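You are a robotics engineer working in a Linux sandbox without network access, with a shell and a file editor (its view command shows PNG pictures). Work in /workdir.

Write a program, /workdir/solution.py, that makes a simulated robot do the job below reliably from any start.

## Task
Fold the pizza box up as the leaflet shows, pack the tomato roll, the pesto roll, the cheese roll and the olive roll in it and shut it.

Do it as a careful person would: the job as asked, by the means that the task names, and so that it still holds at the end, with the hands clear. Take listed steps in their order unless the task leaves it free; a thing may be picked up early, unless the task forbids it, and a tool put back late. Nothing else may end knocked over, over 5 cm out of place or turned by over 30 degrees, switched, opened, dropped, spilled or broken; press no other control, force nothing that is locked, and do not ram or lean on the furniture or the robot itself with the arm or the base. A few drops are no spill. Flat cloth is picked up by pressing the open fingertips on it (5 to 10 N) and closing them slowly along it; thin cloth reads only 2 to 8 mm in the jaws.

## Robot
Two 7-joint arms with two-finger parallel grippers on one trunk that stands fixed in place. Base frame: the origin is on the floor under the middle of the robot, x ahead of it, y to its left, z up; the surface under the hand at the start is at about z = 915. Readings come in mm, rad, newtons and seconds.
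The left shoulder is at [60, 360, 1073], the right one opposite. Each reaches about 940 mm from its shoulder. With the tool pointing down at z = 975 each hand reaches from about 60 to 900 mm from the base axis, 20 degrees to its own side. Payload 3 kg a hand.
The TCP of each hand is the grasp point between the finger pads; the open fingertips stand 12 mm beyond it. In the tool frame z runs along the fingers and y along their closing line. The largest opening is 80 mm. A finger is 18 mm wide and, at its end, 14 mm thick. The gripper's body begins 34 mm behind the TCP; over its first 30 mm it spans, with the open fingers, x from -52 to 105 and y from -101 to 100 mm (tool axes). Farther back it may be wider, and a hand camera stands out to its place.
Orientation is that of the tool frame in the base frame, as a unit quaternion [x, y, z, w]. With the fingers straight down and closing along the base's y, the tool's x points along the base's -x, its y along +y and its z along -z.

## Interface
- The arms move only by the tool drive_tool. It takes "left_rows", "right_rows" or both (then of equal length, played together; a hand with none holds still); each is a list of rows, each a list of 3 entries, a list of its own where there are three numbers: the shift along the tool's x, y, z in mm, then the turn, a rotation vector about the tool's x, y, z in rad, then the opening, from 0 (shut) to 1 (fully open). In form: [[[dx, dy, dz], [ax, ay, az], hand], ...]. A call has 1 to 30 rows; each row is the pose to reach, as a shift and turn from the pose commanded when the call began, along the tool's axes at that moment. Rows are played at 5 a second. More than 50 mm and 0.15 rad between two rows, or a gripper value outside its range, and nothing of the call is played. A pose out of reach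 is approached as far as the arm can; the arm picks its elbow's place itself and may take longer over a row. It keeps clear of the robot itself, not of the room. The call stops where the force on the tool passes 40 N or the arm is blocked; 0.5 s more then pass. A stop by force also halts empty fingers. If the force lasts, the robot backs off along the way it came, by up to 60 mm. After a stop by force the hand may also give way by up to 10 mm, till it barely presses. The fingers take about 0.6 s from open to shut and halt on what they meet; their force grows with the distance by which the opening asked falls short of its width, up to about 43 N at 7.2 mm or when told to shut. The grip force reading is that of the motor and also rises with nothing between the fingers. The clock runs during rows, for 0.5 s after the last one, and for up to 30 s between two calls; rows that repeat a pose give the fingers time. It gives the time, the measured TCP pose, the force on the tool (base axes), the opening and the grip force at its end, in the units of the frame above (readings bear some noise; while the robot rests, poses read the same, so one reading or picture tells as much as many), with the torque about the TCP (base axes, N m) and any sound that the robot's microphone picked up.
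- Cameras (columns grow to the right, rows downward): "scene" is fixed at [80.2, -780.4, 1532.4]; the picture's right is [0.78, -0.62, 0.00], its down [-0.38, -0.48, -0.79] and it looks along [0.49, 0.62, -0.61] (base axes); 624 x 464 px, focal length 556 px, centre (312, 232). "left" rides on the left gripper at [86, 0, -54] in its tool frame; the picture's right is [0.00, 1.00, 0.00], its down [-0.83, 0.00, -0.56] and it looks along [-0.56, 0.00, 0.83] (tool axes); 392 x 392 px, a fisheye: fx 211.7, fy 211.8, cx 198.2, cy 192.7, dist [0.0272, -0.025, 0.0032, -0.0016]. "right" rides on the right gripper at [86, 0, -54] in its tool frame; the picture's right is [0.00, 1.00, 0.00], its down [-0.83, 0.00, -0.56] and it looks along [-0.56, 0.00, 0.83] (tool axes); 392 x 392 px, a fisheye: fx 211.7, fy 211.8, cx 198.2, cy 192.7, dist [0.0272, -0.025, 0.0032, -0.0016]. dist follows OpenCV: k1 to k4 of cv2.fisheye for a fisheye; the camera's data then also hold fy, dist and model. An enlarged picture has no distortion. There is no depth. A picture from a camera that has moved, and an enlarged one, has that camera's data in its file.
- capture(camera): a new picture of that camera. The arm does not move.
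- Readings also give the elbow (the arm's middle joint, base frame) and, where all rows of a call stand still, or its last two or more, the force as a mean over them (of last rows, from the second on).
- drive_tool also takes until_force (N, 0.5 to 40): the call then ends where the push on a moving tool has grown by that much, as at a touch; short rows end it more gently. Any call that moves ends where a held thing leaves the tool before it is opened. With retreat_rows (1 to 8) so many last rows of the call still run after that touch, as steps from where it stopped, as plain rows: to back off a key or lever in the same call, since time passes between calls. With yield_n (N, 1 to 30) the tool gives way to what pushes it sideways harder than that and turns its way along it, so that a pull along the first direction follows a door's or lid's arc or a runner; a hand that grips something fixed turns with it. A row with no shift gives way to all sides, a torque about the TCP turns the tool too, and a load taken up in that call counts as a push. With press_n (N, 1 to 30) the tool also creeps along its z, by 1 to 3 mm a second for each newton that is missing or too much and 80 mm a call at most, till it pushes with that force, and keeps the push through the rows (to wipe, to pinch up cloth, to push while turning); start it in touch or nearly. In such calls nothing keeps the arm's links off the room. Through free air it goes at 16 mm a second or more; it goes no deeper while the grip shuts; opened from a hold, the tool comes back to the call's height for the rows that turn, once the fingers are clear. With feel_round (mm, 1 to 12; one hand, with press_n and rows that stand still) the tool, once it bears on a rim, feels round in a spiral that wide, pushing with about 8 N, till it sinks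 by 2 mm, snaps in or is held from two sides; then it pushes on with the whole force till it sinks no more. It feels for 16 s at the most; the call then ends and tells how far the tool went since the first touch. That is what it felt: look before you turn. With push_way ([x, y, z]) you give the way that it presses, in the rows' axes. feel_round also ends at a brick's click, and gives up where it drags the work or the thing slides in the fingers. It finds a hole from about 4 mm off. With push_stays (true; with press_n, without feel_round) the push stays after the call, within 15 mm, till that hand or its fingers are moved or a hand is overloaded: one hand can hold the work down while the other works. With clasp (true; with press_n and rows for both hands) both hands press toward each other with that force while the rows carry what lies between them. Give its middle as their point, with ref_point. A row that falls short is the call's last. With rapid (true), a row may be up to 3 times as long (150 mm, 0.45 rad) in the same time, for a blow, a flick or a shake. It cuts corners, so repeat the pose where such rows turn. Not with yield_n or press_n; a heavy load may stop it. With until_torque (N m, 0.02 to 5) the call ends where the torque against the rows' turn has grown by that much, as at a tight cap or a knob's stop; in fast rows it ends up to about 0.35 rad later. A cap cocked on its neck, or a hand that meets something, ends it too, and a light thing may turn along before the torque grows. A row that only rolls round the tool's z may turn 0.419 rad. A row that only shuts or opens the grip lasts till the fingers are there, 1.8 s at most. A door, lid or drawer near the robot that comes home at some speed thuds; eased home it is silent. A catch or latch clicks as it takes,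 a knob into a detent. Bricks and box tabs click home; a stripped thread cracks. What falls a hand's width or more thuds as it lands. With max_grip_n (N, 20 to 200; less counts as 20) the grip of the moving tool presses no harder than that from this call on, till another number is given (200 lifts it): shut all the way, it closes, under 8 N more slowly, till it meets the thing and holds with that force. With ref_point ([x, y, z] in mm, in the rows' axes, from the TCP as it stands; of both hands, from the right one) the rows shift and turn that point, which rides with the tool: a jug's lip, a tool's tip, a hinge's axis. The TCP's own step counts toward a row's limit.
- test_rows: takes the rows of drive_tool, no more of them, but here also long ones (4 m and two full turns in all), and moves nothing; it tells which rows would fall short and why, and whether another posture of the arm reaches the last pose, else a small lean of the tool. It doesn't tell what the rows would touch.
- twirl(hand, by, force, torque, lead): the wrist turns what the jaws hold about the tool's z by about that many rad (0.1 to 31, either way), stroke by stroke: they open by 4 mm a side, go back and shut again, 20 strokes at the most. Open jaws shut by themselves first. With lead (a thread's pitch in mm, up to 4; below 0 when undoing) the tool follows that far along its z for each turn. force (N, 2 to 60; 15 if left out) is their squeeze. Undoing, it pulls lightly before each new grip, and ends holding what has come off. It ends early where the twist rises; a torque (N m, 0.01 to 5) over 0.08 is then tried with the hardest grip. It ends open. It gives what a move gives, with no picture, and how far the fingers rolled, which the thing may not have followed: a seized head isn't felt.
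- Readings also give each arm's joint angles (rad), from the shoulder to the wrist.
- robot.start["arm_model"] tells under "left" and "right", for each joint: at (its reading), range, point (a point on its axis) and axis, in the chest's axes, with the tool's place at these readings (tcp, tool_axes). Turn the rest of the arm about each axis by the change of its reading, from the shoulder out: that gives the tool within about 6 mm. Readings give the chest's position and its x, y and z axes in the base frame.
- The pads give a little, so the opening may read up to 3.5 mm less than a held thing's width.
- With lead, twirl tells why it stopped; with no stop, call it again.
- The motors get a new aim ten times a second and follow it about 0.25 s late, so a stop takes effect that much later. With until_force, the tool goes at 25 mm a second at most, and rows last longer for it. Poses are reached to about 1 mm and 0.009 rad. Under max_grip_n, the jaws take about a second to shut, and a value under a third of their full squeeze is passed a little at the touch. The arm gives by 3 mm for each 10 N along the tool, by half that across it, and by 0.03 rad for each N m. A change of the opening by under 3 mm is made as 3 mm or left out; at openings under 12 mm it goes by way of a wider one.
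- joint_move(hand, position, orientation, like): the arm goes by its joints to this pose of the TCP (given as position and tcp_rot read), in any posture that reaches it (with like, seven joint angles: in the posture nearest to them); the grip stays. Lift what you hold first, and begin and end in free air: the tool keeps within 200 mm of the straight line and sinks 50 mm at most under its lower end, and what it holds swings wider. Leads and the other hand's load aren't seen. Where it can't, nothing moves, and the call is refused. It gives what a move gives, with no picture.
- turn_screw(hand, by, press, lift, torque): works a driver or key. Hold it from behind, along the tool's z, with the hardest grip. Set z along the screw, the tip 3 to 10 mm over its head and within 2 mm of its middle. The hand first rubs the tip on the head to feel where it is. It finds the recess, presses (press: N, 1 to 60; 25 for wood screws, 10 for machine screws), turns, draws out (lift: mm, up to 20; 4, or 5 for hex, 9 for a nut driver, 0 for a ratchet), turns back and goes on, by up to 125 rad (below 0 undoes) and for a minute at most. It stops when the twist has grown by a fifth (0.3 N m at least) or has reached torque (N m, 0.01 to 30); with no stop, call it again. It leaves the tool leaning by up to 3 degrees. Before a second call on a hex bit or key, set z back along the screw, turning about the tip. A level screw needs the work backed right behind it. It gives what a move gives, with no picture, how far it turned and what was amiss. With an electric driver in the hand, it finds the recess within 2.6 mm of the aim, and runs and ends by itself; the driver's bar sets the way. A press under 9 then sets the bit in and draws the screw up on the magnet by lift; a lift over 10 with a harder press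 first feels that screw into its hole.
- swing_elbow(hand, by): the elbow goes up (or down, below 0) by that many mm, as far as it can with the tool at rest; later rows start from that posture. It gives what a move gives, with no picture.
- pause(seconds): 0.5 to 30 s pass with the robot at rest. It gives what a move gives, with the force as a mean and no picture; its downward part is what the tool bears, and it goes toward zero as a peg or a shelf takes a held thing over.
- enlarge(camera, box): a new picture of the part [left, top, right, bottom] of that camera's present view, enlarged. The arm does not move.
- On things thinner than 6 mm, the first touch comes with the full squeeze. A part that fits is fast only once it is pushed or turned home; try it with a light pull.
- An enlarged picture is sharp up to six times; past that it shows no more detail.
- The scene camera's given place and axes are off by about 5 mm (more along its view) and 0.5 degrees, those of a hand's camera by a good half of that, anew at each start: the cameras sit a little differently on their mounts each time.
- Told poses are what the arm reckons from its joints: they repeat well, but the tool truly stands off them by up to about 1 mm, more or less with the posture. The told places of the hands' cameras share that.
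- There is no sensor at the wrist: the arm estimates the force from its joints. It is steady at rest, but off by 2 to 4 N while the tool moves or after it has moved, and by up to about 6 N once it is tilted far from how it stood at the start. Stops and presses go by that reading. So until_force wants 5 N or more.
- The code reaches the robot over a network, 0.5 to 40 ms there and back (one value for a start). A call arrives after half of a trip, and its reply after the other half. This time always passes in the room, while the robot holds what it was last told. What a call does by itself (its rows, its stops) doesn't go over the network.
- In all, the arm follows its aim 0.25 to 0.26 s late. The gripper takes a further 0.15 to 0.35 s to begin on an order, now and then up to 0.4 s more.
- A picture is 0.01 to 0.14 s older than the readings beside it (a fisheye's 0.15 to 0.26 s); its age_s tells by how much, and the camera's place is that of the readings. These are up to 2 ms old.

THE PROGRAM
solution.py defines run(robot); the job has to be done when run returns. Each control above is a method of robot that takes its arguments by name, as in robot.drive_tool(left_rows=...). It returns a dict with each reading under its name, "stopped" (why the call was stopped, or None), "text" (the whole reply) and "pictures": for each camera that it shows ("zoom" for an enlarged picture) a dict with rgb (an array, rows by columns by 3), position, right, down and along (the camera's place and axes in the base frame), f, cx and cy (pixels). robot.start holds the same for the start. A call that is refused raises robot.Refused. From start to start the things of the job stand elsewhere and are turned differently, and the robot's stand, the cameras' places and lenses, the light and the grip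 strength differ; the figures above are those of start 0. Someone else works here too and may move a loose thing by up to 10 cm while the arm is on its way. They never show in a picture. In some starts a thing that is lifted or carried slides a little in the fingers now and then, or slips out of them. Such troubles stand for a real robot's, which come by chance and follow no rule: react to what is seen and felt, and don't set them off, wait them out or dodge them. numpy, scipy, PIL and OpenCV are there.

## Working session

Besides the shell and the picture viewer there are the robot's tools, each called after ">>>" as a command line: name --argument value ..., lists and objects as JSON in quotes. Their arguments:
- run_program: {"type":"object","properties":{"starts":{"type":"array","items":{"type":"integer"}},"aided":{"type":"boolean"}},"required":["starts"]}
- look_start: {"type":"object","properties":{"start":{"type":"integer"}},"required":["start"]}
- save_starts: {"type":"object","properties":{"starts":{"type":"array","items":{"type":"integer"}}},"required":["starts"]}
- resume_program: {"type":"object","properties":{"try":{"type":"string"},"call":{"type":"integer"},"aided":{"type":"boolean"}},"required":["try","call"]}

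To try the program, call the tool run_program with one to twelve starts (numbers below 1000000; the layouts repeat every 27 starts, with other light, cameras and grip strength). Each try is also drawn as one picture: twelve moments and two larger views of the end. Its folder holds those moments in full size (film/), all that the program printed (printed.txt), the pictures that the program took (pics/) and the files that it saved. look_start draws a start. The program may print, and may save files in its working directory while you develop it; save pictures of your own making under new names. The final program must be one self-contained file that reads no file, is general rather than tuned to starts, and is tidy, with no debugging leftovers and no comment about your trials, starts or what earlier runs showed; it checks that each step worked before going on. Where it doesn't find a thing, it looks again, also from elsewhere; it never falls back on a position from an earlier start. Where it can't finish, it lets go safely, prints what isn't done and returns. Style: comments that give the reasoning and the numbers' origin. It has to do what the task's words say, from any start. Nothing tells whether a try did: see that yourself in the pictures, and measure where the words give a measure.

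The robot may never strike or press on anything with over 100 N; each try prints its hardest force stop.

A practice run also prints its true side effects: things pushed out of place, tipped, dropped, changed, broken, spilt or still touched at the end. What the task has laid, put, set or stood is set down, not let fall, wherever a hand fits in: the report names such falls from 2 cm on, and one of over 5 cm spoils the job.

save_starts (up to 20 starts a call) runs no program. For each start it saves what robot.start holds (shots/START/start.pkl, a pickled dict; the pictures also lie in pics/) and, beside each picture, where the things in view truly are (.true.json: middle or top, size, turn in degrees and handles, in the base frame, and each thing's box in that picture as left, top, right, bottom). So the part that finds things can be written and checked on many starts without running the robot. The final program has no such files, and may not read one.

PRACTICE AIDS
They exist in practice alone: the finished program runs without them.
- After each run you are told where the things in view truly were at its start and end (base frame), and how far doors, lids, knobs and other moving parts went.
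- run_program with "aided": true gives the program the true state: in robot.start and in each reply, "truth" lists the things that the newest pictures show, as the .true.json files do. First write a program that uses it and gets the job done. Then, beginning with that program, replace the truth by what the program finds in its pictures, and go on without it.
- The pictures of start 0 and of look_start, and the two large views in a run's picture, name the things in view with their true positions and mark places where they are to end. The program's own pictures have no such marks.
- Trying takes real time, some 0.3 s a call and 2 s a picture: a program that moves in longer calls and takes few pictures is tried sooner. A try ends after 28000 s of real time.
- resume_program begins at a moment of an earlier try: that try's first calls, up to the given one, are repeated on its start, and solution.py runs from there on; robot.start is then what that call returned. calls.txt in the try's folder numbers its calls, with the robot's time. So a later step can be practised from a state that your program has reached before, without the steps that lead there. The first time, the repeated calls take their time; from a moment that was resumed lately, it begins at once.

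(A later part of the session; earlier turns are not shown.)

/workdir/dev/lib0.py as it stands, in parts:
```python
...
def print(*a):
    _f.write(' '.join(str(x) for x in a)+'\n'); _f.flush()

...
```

View /workdir/pics/s.png

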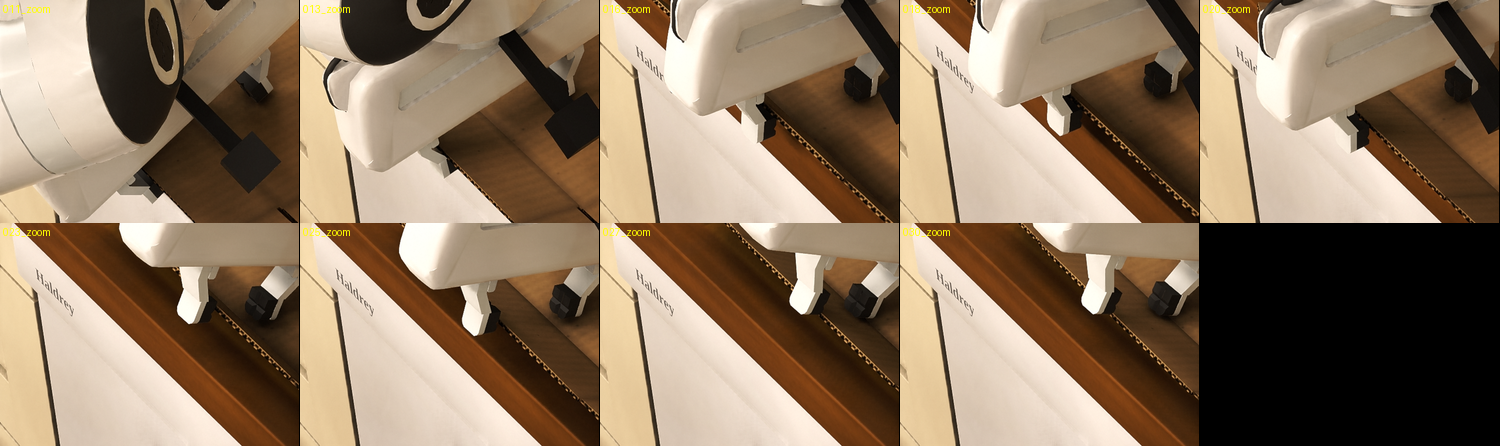

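```bash
cd /workdir; ls; ls dev; cat dev/lib0.py; cat dev/e11.py; cat dev/sheet.py
```

```text
dev
geo.py
pics
runs
shots
solution.py
start0
e1.py
e10.py
e11.py
e2.py
e3.py
e4.py
e5.py
e6.py
e7.py
e8.py
e9.py
lib0.py
sheet.py
import numpy as np
from scipy.spatial.transform import Rotation as Rot
np.set_printoptions(precision=1,suppress=True,linewidth=200)
def rv(v): return Rot.from_rotvec(v).as_matrix()
def rz(d): return rv([0,0,np.radians(d)])
def ry(d): return rv([0,np.radians(d),0])
def rx(d): return rv([np.radians(d),0,0])
TIP=12.0
_f=open('log.txt','w')
def print(*a):
    _f.write(' '.join(str(x) for x in a)+'\n'); _f.flush()

class Dev:
    def __init__(s,robot):
        s.r=robot; s.last=robot.start; s.T={}; s.n=0
        s.cmd={h:s.meas(h) for h in('left','right')}
        s.op={h:min(1,s.last[h+'_gripper_width']/80) for h in('left','right')}
        s.note(robot.start); s.frame()
    def meas(s,h): return np.array(s.last[h+'_position'],float),Rot.from_quat(s.last[h+'_tcp_rot']).as_matrix()
    def note(s,r):
        if 'left_position' in r: s.last=r
        for t in r.get('truth',[]) or []: s.T[t['name']]=t
    def frame(s):
        if 'pizza box' not in s.T: s.look()
        b=s.T['pizza box']; s.c=np.array([b['centre'][0],b['centre'][1],915.0]); s.R=rz(b['yaw'])
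    def W(s,p): return s.c+s.R@np.array(p,float)
    def B(s,p): return s.R.T@(np.array(p,float)-s.c)
    def angles(s,r):
        return ' '.join(f"{t['name'][10:].replace('right','R').replace('left','L').replace(' ','_')}={t['now']:.0f}" for t in r.get('truth',[]) if 'now' in t and t['name'].startswith('pizza') and abs(t['now'])>.5)+''.join(f" | box {t['centre']} {t['yaw']} tilt {t['tilt']}" for t in r.get('truth',[]) if t['name']=='pizza box')
    def look(s,cam='scene',tag=''):
        r=s.r.capture(camera=cam); s.n+=1; s.note(r); print('#',s.n,tag,s.angles(r)); return r
    def zoom(s,p,half=110,cam='scene',tag=''):
        C=s.scene; d=s.W(p)-C['position']; z=d@C['along']; x=C['cx']+C['f']*(d@C['right'])/z; y=C['cy']+C['f']*(d@C['down'])/z; k=half*C['f']/z
        r=s.r.enlarge(camera=cam,box=[int(max(0,x-k*1.34)),int(max(0,y-k)),int(min(624,x+k*1.34)),int(min(464,y+k))]); s.n+=1; s.note(r); print('#',s.n,tag,s.angles(r)); return r
    def pose(s,tip,Rb):
        R=s.R@Rb; return s.W(tip)-TIP*R[:,2],R
    def tip(s,h):
        p,R=s.meas(h); return s.B(p+TIP*R[:,2])
    def sync(s,h): s.cmd[h]=s.meas(h)
    def expand(s,h,way,step,astep):
        p0,R0=s.cmd[h]; o0=s.op[h]; out=[]
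        for w in way:
            p,R=s.pose(w[0],w[1]); o=w[2] if len(w)>2 and w[2] is not None else o0
            d=Rot.from_matrix(R0.T@R).as_rotvec()
            n=max(1,int(np.ceil(max(np.linalg.norm(p-p0)/step,np.linalg.norm(d)/astep))))
            t0=p0+TIP*R0[:,2]; t1=p+TIP*R[:,2]
            for i in range(1,n+1):
                Ri=R0@rv(d*i/n); out.append((t0+(t1-t0)*i/n-TIP*Ri[:,2],Ri,o))
            p0,R0,o0=p,R,o
        return out
    def go(s,left=None,right=None,step=40,astep=0.13,tag='',hold=0,**kw):
        P={h:s.expand(h,w,step,astep) for h,w in(('left',left),('right',right)) if w}
        n=max(len(v) for v in P.values())+hold
        for h in P: P[h]+=[P[h][-1]]*(n-len(P[h]))
        for i in range(0,n,30):
            a={}
            for h in P:
                p0,R0=s.cmd[h]
                a[h+'_rows']=[[(R0.T@(p-p0)).tolist(),Rot.from_matrix(R0.T@R).as_rotvec().tolist(),float(o)] for p,R,o in P[h][i:i+30]]
            r=s.r.drive_tool(**a,**kw); s.n+=1; s.note(r)
            for h in P:
                p,R,o=P[h][i:i+30][-1]; s.cmd[h]=(p,R); s.op[h]=o
            if r['stopped'] or 'press_n' in kw:
                for h in P: s.sync(h)
            if r['stopped']: break
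        extra=[l for l in r['text'].split('\n') if not l.startswith(('left_','right_','t:','chest','left joints','right joints','stopped'))]
        print('#',s.n,tag,'t',r['t'],' '.join(f"{h[0].upper()} tip {s.tip(h)} err {s.R.T@(s.meas(h)[0]-s.cmd[h][0])} F {s.R.T@np.array(r[h+'_ft_force'])} w {r[h+'_gripper_width']} g {r[h+'_grip_force']}" for h in P),(r['stopped'] or '')[:90],extra or '')
        return r
# tool straight down, its x along the box's +u (towards the robot), turned by a about the vertical
DOWN=np.diag([1.,-1,-1])
def down(a=0): return rz(a)@DOWN
def hook(a,rA=-60,s=1,v=0,sink=5,rho=37):
    f=np.radians(a); A=np.array([rA,3.])
    k=np.clip((a-80)/35,0,1); h=18*(1-k); rho=rho-5*k
    L=np.array([rho*np.cos(f)+1.5*np.sin(f),1.5+rho*np.sin(f)-1.5*np.cos(f)])
    def solve(A,t):
        q=L-A; D=np.sqrt(q@q-h*h); return D-t,np.arctan2(q[1],q[0])-np.arctan2(h,D)
    w,ph=solve(A,15); t=15
    if ph<0: A=A+[15,0]; t=0; w,ph=solve(A,0)
    w=min(w,80)
    c=A+np.array([np.cos(ph),np.sin(ph)])*(w/2+t)
    return ([s*(86.5+c[0]),v,c[1]-sink],ry(-s*np.degrees(ph))@down(90),w/80)
def run(robot):
    d=Dev(robot); d.scene=robot.start['pictures']['scene']
    D=down(0)
    d.go(right=[([-155,45,100],D,1),([-155,45,8],D)])
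    d.go(right=[([-155,45,0.5],D)],step=3)
    d.go(right=[([-143,45,0.5],D)],step=4)
    d.c=np.array([435+86.5+5,-220,915.]); d.R=rz(180)
    d.go(right=[([-143,45,0.5],D)],step=8,tag='drag')
    d.go(right=[([-150,45,60],D)])
    d.look(); d.frame()
    p,R,w=hook(-18,-58); p=np.array(p)
    d.go(right=[(p+[20,0,70],R,1),(p+[20,0,9],R,1)])
    d.go(right=[(p+[0,0,9],R,1),(p,R,1)],step=4)
    d.zoom([110,0,20],70)
    a0=-18
    for a in (20,60,90,105,120):
        r=d.go(right=[hook(b,-58) for b in np.arange(a0,a+.1,(a-a0)/8)],hold=2,tag=f'fold {a}'); a0=a
        d.zoom([110,0,20],70)
        if a<90: continue
        d.go(right=[hook(b,-58) for b in np.arange(a,a-46,-9)],hold=2,tag=f'back'); a0=a-45
        d.zoom([110,0,20],70)
    p,R,w=hook(75,-58)
    d.go(right=[(np.array(p)+[0,0,70],R,w)])
    robot.pause(seconds=20)
    d.look()
import sys,glob
from PIL import Image,ImageDraw
# usage: sheet.py run [cols] [w] [pattern/ids...]
run=sorted(glob.glob(f'/workdir/runs/{int(sys.argv[1]):03d}_*'))[0]
cols=int(sys.argv[2]); w=int(sys.argv[3]); sel=sys.argv[4:]
fs=[f for f in sorted(glob.glob(run+'/pics/*.png')) if not f.split('/')[-1].startswith('000')]
if sel and sel[0]=='film': fs=sorted(glob.glob(run+'/film/*.png')); sel=sel[1:]
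if sel:
    if sel[0].isdigit(): fs=[f for f in fs if int(f.split('/')[-1].split('_')[0]) in map(int,sel)]
    else: fs=[f for f in fs if sel[0] in f.split('/')[-1]]
ims=[Image.open(f).convert('RGB') for f in fs]
h=max(int(w*i.height/i.width) for i in ims) if all(i.width==i.height for i in ims) else int(w*464/624)
W=Image.new('RGB',(w*cols,h*((len(ims)+cols-1)//cols)))
for k,(i,f) in enumerate(zip(ims,fs)):
    s=min(w/i.width,h/i.height); i=i.resize((int(i.width*s),int(i.height*s)),Image.LANCZOS); ImageDraw.Draw(i).text((3,3),f.split('/')[-1][:-4],fill=(255,255,0)); W.paste(i,((k%cols)*w,(k//cols)*h))
W.save('/workdir/pics/s.png'); print(W.size,len(ims))
```

View /workdir/start0/pics/000_scene.png

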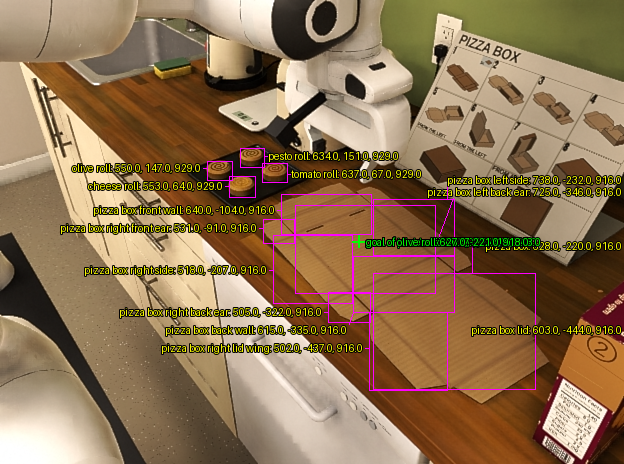

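```bash
cd /workdir; cat geo.py | head -40; ls shots/0 shots/0/pics; python3 - <<'E'
import json,pickle,numpy as np
t=json.load(open('shots/0/pics/000_scene.true.json'))
t=t if isinstance(t,list) else t.get('things',t)
for x in t: print({k:v for k,v in x.items() if k!='box'})
s=pickle.load(open('shots/0/start.pkl','rb'))
m=s['arm_model']['left']
print(m if not isinstance(m,dict) else {k:v for k,v in m.items()})
E
```

```text
import json,glob,numpy as np,pickle
seen={}
for s in range(14):
    T={}
    for f in glob.glob(f'shots/{s}/pics/*.true.json'):
        for t in json.load(open(f))['things']: T[t['name']]=t
    b=T['pizza box']; c=np.array(b['centre']); y=np.radians(b['yaw'])
    R=np.array([[np.cos(y),-np.sin(y),0],[np.sin(y),np.cos(y),0],[0,0,1]])
    st=pickle.load(open(f'shots/{s}/start.pkl','rb'))
    print(s,b['centre'],b['size'],b['yaw'],'rolls',[(k[:2],T[k]['centre'][:2],T[k]['size'][0],T[k]['size'][2]) for k in T if 'roll' in k and 'box' not in k],st['left_position'],st['right_position'],st['chest position'],st['pictures']['scene']['position'])
    for k,t in T.items():
        if 'pivot' in t:
            seen.setdefault(k,[]).append(np.r_[R.T@(np.array(t['pivot'])-c),R.T@(np.array(t['centre'])-c),R.T@np.array(t['axis']),R.T@(np.array(t['handles'][0])-c) if 'handles' in t else [0,0,0],t['shut_open']])
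        elif k not in seen: seen[k]=None; print('   ',t)
np.set_printoptions(precision=1,suppress=True,linewidth=200)
for k,v in seen.items():
    if v: print(k,len(v),np.mean(v,0),np.std(v,0).max())
shots/0:
pics
start.pkl

shots/0/pics:
000_left.json
000_left.png
000_left.true.json
000_right.json
000_right.png
000_right.true.json
000_scene.json
000_scene.png
000_scene.true.json
{'name': 'pizza box', 'centre': [628.0, -220.0, 916.0], 'size': [173.0, 183.0, 3.0], 'yaw': 174.0, 'tilt': 0, 'foot_top_z': [915.0, 918.0]}
{'name': 'tomato roll', 'centre': [637.0, 67.0, 929.0], 'size': [52.0, 52.0, 20.0], 'yaw': -88.0, 'tilt': 0, 'foot_top_z': [919.0, 939.0]}
{'name': 'pizza box inside', 'top': [627.0, -221.0, 918.0], 'size': [146.0, 146.0], 'yaw': 174.0}
{'name': 'pesto roll', 'centre': [634.0, 151.0, 929.0], 'size': [52.0, 52.0, 20.0], 'yaw': -18.0, 'tilt': 0, 'foot_top_z': [919.0, 939.0]}
{'name': 'cheese roll', 'centre': [553.0, 64.0, 929.0], 'size': [52.0, 52.0, 20.0], 'yaw': 52.0, 'tilt': 0, 'foot_top_z': [919.0, 939.0]}
{'name': 'olive roll', 'centre': [550.0, 147.0, 929.0], 'size': [52.0, 52.0, 20.0], 'yaw': 122.0, 'tilt': 0, 'foot_top_z': [919.0, 939.0]}
{'name': 'pizza box right back ear', 'centre': [505.0, -322.0, 916.0], 'handles': [[507.0, -343.0, 916.0]], 'moves': 'turns', 'axis': [-0.99, 0.11, 0.0], 'pivot': [507.0, -295.0, 916.0], 'now': 0.0, 'shut_open': [90.0, 0.0]}
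{'name': 'pizza box right side', 'centre': [518.0, -207.0, 916.0], 'moves': 'turns', 'axis': [0.11, 0.99, 0.0], 'pivot': [542.0, -210.0, 916.0], 'now': 0.0, 'shut_open': [90.0, 0.0]}
{'name': 'pizza box back wall', 'centre': [615.0, -335.0, 916.0], 'moves': 'turns', 'axis': [-0.99, 0.11, 0.0], 'pivot': [617.0, -311.0, 916.0], 'now': -0.0, 'shut_open': [90.0, 0.0]}
{'name': 'pizza box right lid wing', 'centre': [502.0, -437.0, 916.0], 'handles': [[488.0, -446.0, 916.0]], 'moves': 'turns', 'axis': [0.11, 0.99, 0.0], 'pivot': [521.0, -435.0, 916.0], 'now': 0.0, 'shut_open': [90.0, 0.0]}
{'name': 'pizza box lid', 'centre': [603.0, -444.0, 916.0], 'moves': 'turns', 'axis': [-0.99, 0.11, 0.0], 'pivot': [612.0, -358.0, 916.0], 'now': 0.0, 'shut_open': [90.0, 0.0]}
{'name': 'pizza box right front ear', 'centre': [531.0, -91.0, 916.0], 'handles': [[537.0, -68.0, 916.0]], 'moves': 'turns', 'axis': [0.99, -0.11, 0.0], 'pivot': [527.0, -120.0, 916.0], 'now': -0.0, 'shut_open': [90.0, 0.0]}
{'name': 'pizza box left back ear', 'centre': [725.0, -346.0, 916.0], 'handles': [[713.0, -365.0, 916.0]], 'moves': 'turns', 'axis': [-0.99, 0.11, 0.0], 'pivot': [728.0, -319.0, 916.0], 'now': 0.0, 'shut_open': [90.0, 0.0]}
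{'name': 'pizza box front wall', 'centre': [640.0, -104.0, 916.0], 'moves': 'turns', 'axis': [0.99, -0.11, 0.0], 'pivot': [638.0, -128.0, 916.0], 'now': -0.0, 'shut_open': [90.0, 0.0]}
{'name': 'pizza box left side', 'centre': [738.0, -232.0, 916.0], 'moves': 'turns', 'axis': [-0.11, -0.99, 0.0], 'pivot': [714.0, -229.0, 916.0], 'now': 0.0, 'shut_open': [90.0, 0.0]}
{'name': 'kitchen scale tare button', 'centre': [726.0, 277.0, 934.0], 'handles': [[726.0, 277.0, 936.0]], 'moves': 'slides', 'axis': [0.0, 0.0, -1.0], 'now': -0.0, 'shut_open': [0.0, 2.0]}
{'at': [0.08849, -0.05864, 0.06632, 1.65981, 0.00367, 1.53903, 0.15568], 'range': [[-2.86234, 2.86234], [-1.72788, 1.72788], [-2.86234, 2.86234], [0.10472, 3.03687], [-2.86234, 2.86234], [-0.57596, 3.12414], [-3.64774, 2.07694]], 'point': [[60.0, 360.0, 0.0], [60.0, 360.0, 0.0], [41.6, 361.6, 315.5], [122.9, 348.9, 320.3], [504.6, 289.1, 391.0], [504.6, 289.1, 391.0], [591.7, 275.5, 284.2]], 'axis': [[0.0, 0.0, -1.0], [0.0885, 0.9961, 0.0], [0.0583, -0.0052, -0.9983], [0.1542, 0.988, 0.0039], [-0.9876, 0.1541, 0.0305], [0.1541, 0.9881, 0.0002], [-0.0013, 0.0, 1.0]], 'slides': [False, False, False, False, False, False, False], 'tcp': [591.8, 275.5, 184.2], 'tool_axes': [[-1.0, -0.001, -0.0013], [-0.001, 1.0, 0.0], [0.0013, 0.0, -1.0]]}
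```

```bash
cd /workdir; python3 geo.py | cut -c1-330 | grep -v "^    {" ; ls pics runs; ls runs/00[1-3]*/pics | head -40
```

```text
0 [628.0, -220.0, 916.0] [173.0, 183.0, 3.0] 174.0 rolls [('to', [637.0, 67.0], 52.0, 20.0), ('pe', [634.0, 151.0], 52.0, 20.0), ('ch', [553.0, 64.0], 52.0, 20.0), ('ol', [550.0, 147.0], 52.0, 20.0)] [591.8, 275.2, 1257.2] [506.5, -290.2, 1168.7] [0.1, 0.0, 1073.1] [  80.2 -780.4 1532.4]
1 [725.0, -241.0, 916.0] [173.0, 183.0, 3.0] -167.0 rolls [('to', [766.0, 122.0], 52.0, 20.0), ('pe', [774.0, 206.0], 52.0, 20.0), ('ch', [682.0, 130.0], 52.0, 20.0), ('ol', [690.0, 213.0], 52.0, 20.0)] [562.6, 243.9, 1168.2] [503.2, -166.0, 1179.2] [0.1, 0.1, 1072.9] [ 520.7 -893.4 2121.6]
2 [720.0, -190.0, 916.0] [173.0, 183.0, 3.0] 178.0 rolls [('to', [769.0, 129.0], 52.0, 20.0), ('pe', [767.0, 213.0], 52.0, 20.0), ('ch', [685.0, 127.0], 52.0, 20.0), ('ol', [683.0, 211.0], 52.0, 20.0)] [597.2, 321.8, 1245.7] [559.3, -141.8, 1219.4] [-0.1, -0.1, 1073.0] [  295.1 -1063.9  1848.2]
3 [621.0, -218.0, 916.0] [173.0, 183.0, 3.0] -170.0 rolls [('to', [484.0, 189.0], 52.0, 20.0), ('pe', [455.0, 110.0], 52.0, 20.0), ('ch', [563.0, 160.0], 52.0, 20.0), ('ol', [534.0, 81.0], 52.0, 20.0)] [474.0, 217.3, 1198.3] [487.7, -232.1, 1229.4] [0.0, -0.0, 1073.0] [ 202.2 -697.6 1823.2]
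4 [625.0, -111.0, 916.0] [173.0, 183.0, 3.0] -178.0 rolls [('to', [627.0, 179.0], 52.0, 20.0), ('pe', [628.0, 263.0], 52.0, 20.0), ('ch', [543.0, 180.0], 52.0, 20.0), ('ol', [544.0, 264.0], 52.0, 20.0)] [619.1, 286.9, 1233.6] [474.9, -98.1, 1237.9] [-0.2, 0.1, 1072.9] [   45.2 -1024.9  1761.7]
5 [701.0, -186.0, 916.0] [173.0, 183.0, 3.0] 176.0 rolls [('to', [639.0, 230.0], 52.0, 20.0), ('pe', [640.0, 146.0], 52.0, 20.0), ('ch', [723.0, 230.0], 52.0, 20.0), ('ol', [724.0, 146.0], 52.0, 20.0)] [522.7, 310.1, 1187.9] [545.6, -197.4, 1248.9] [-0.0, 0.2, 1073.1] [ 522.2 -708.6 1831.7]
6 [534.0, -223.0, 916.0] [173.0, 183.0, 3.0] 176.0 rolls [('to', [368.0, 130.0], 52.0, 20.0), ('pe', [452.0, 131.0], 52.0, 20.0), ('ch', [368.0, 214.0], 52.0, 20.0), ('ol', [452.0, 215.0], 52.0, 20.0)] [583.0, 244.7, 1191.5] [590.0, -147.7, 1149.7] [-0.0, 0.1, 1073.1] [-104.  -812.5 2057. ]
7 [715.0, -87.0, 916.0] [173.0, 183.0, 3.0] 150.0 rolls [('to', [666.0, 263.0], 52.0, 20.0), ('pe', [670.0, 179.0], 52.0, 20.0), ('ch', [750.0, 267.0], 52.0, 20.0), ('ol', [754.0, 183.0], 52.0, 20.0)] [516.8, 233.6, 1258.2] [517.4, -142.4, 1192.4] [0.0, 0.0, 1072.8] [ 453.9 -783.8 1518.4]
8 [728.0, -338.0, 916.0] [173.0, 183.0, 3.0] -165.0 rolls [('to', [745.0, -30.0], 52.0, 20.0), ('pe', [752.0, 54.0], 52.0, 20.0), ('ch', [661.0, -23.0], 52.0, 20.0), ('ol', [668.0, 61.0], 52.0, 20.0)] [575.4, 104.5, 1176.0] [539.7, -348.1, 1192.7] [-0.1, 0.1, 1072.9] [ 593.2 -809.3 1848.7]
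9 [701.0, -257.0, 916.0] [173.0, 183.0, 3.0] 153.0 rolls [('to', [700.0, 117.0], 52.0, 20.0), ('pe', [618.0, 99.0], 52.0, 20.0), ('ch', [718.0, 35.0], 52.0, 20.0), ('ol', [635.0, 17.0], 52.0, 20.0)] [613.5, 218.2, 1149.0] [480.3, -311.3, 1223.1] [0.0, 0.2, 1073.0] [ 193.6 -779.4 1593.4]
10 [630.0, -208.0, 916.0] [173.0, 183.0, 3.0] 163.0 rolls [('to', [615.0, 119.0], 52.0, 20.0), ('pe', [698.0, 128.0], 52.0, 20.0), ('ch', [605.0, 202.0], 52.0, 20.0), ('ol', [689.0, 212.0], 52.0, 20.0)] [498.7, 279.6, 1202.4] [628.6, -240.5, 1221.6] [-0.0, 0.2, 1073.1] [ 219.9 -733.9 1637.2]
11 [604.0, -180.0, 916.0] [173.0, 183.0, 3.0] -166.0 rolls [('to', [585.0, 199.0], 52.0, 20.0), ('pe', [613.0, 279.0], 52.0, 20.0), ('ch', [506.0, 227.0], 52.0, 20.0), ('ol', [533.0, 306.0], 52.0, 20.0)] [483.2, 339.3, 1210.8] [572.6, -168.1, 1202.9] [-0.0, 0.1, 1073.0] [ 408.7 -850.2 1665.9]
12 [674.0, -289.0, 916.0] [173.0, 183.0, 3.0] 157.0 rolls [('to', [664.0, 23.0], 52.0, 20.0), ('pe', [748.0, 27.0], 52.0, 20.0), ('ch', [660.0, 107.0], 52.0, 20.0), ('ol', [744.0, 111.0], 52.0, 20.0)] [545.2, 219.5, 1247.2] [574.7, -284.8, 1213.3] [0.1, 0.1, 1073.1] [  19.  -974.9 1881.1]
13 [720.0, -223.0, 916.0] [173.0, 183.0, 3.0] 165.0 rolls [('to', [749.0, 112.0], 52.0, 20.0), ('pe', [746.0, 196.0], 52.0, 20.0), ('ch', [666.0, 108.0], 52.0, 20.0), ('ol', [662.0, 192.0], 52.0, 20.0)] [577.6, 253.4, 1152.8] [642.9, -260.8, 1220.7] [-0.1, 0.1, 1073.0] [ 426.2 -916.5 1563.1]
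pizza box right back ear 13 [111.3  88.3   0.  110.3 115.3   0.    1.    0.    0.  106.4 135.9   0.   90.    0. ] 0.7208346715612854
pizza box right side 13 [ 86.6   0.1   0.  110.9   0.    0.    0.   -1.    0.    0.    0.    0.   90.    0. ] 0.7163777487531001
pizza box back wall 12 [  0.1  91.6   0.   -0.  115.7   0.    1.    0.    0.    0.    0.    0.   90.    0. ] 0.6368094852202304
pizza box right lid wing 8 [ 81.8 226.2   0.  100.4 229.7   0.    0.   -1.    0.  113.5 240.6   0.   90.    0. ] 1.1820836351423767
pizza box lid 6 [ -0.2 139.5   0.   -0.4 226.    0.    1.    0.    0.    0.    0.    0.   90.    0. ] 0.9125517968677281
pizza box right front ear 12 [ 111.5  -88.2    0.   110.9 -117.3    0.    -1.    -0.     0.   106.6 -140.3    0.    90.     0. ] 0.8391354916123055
pizza box left back ear 5 [-111.    87.6    0.  -110.5  114.4    0.     1.     0.     0.  -100.8  135.2    0.    90.     0. ] 0.7271792343610065
pizza box front wall 12 [   0.1  -91.8    0.     0.2 -115.9    0.    -1.     0.     0.     0.     0.     0.    90.     0. ] 0.7456650844404462
pizza box left side 7 [ -86.4   -0.1    0.  -110.7   -0.1    0.     0.     1.     0.     0.     0.     0.    90.     0. ] 0.6627329589689265
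pizza box wall top 9 [   0.3 -139.6    0.     0.1 -143.1    0.    -1.    -0.     0.     0.     0.     0.    90.     0. ] 0.8554852233291008
pizza box inner wall 6 [  -0.3 -146.4    0.    -0.1 -170.2    0.    -1.     0.     0.    -0.2 -185.5    0.    90.     0. ] 1.1715132582863976
toaster browning dial 5 [-139.2 -286.1   37.  -133.4 -286.4   37.    -1.     0.     0.  -132.4 -286.4   37.     0.   250. ] 90.17687359653216
pizza box left front ear 4 [-111.3  -88.2    0.  -110.8 -117.5    0.    -1.     0.     0.  -100.9 -140.4    0.    90.     0. ] 0.8933551904589621
pizza box lid flap 1 [ -2.6 312.6   0.   -2.5 332.3   0.    1.    0.    0.   -2.8 344.8   0.   90.    0. ] 0.0
pizza box left lid wing 1 [ -83.   225.7    0.  -102.   228.6    0.    -0.     1.     0.  -115.2  239.5    0.    90.     0. ] 0.0
kettle switch 1 [ 145.  -716.3   37.   166.6 -683.9   37.    -0.8    0.5    0.   168.8 -679.4   41.     0.    14. ] 0.0
pics:
leaf.png
s.png
starts.png

runs:
002_start0
003_start0
004_start0
005_start0
006_start0
007_start0
008_start0
009_start0
010_start0
011_start0
012_start0
013_start0
runs/002_start0/pics:
000_left.json
000_left.png
000_right.json
000_right.png
000_scene.json
000_scene.png
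001_zoom.json
001_zoom.png
002_zoom.json
002_zoom.png
003_zoom.json
003_zoom.png
004_zoom.json
004_zoom.png
005_zoom.json
005_zoom.png
006_zoom.json
006_zoom.png
007_zoom.json
007_zoom.png
008_zoom.json
008_zoom.png
009_zoom.json
009_zoom.png

runs/003_start0/pics:
000_left.json
000_left.png
000_right.json
000_right.png
000_scene.json
000_scene.png
009_zoom.json
009_zoom.png
011_zoom.json
011_zoom.png
014_zoom.json
014_zoom.png
016_zoom.json
```

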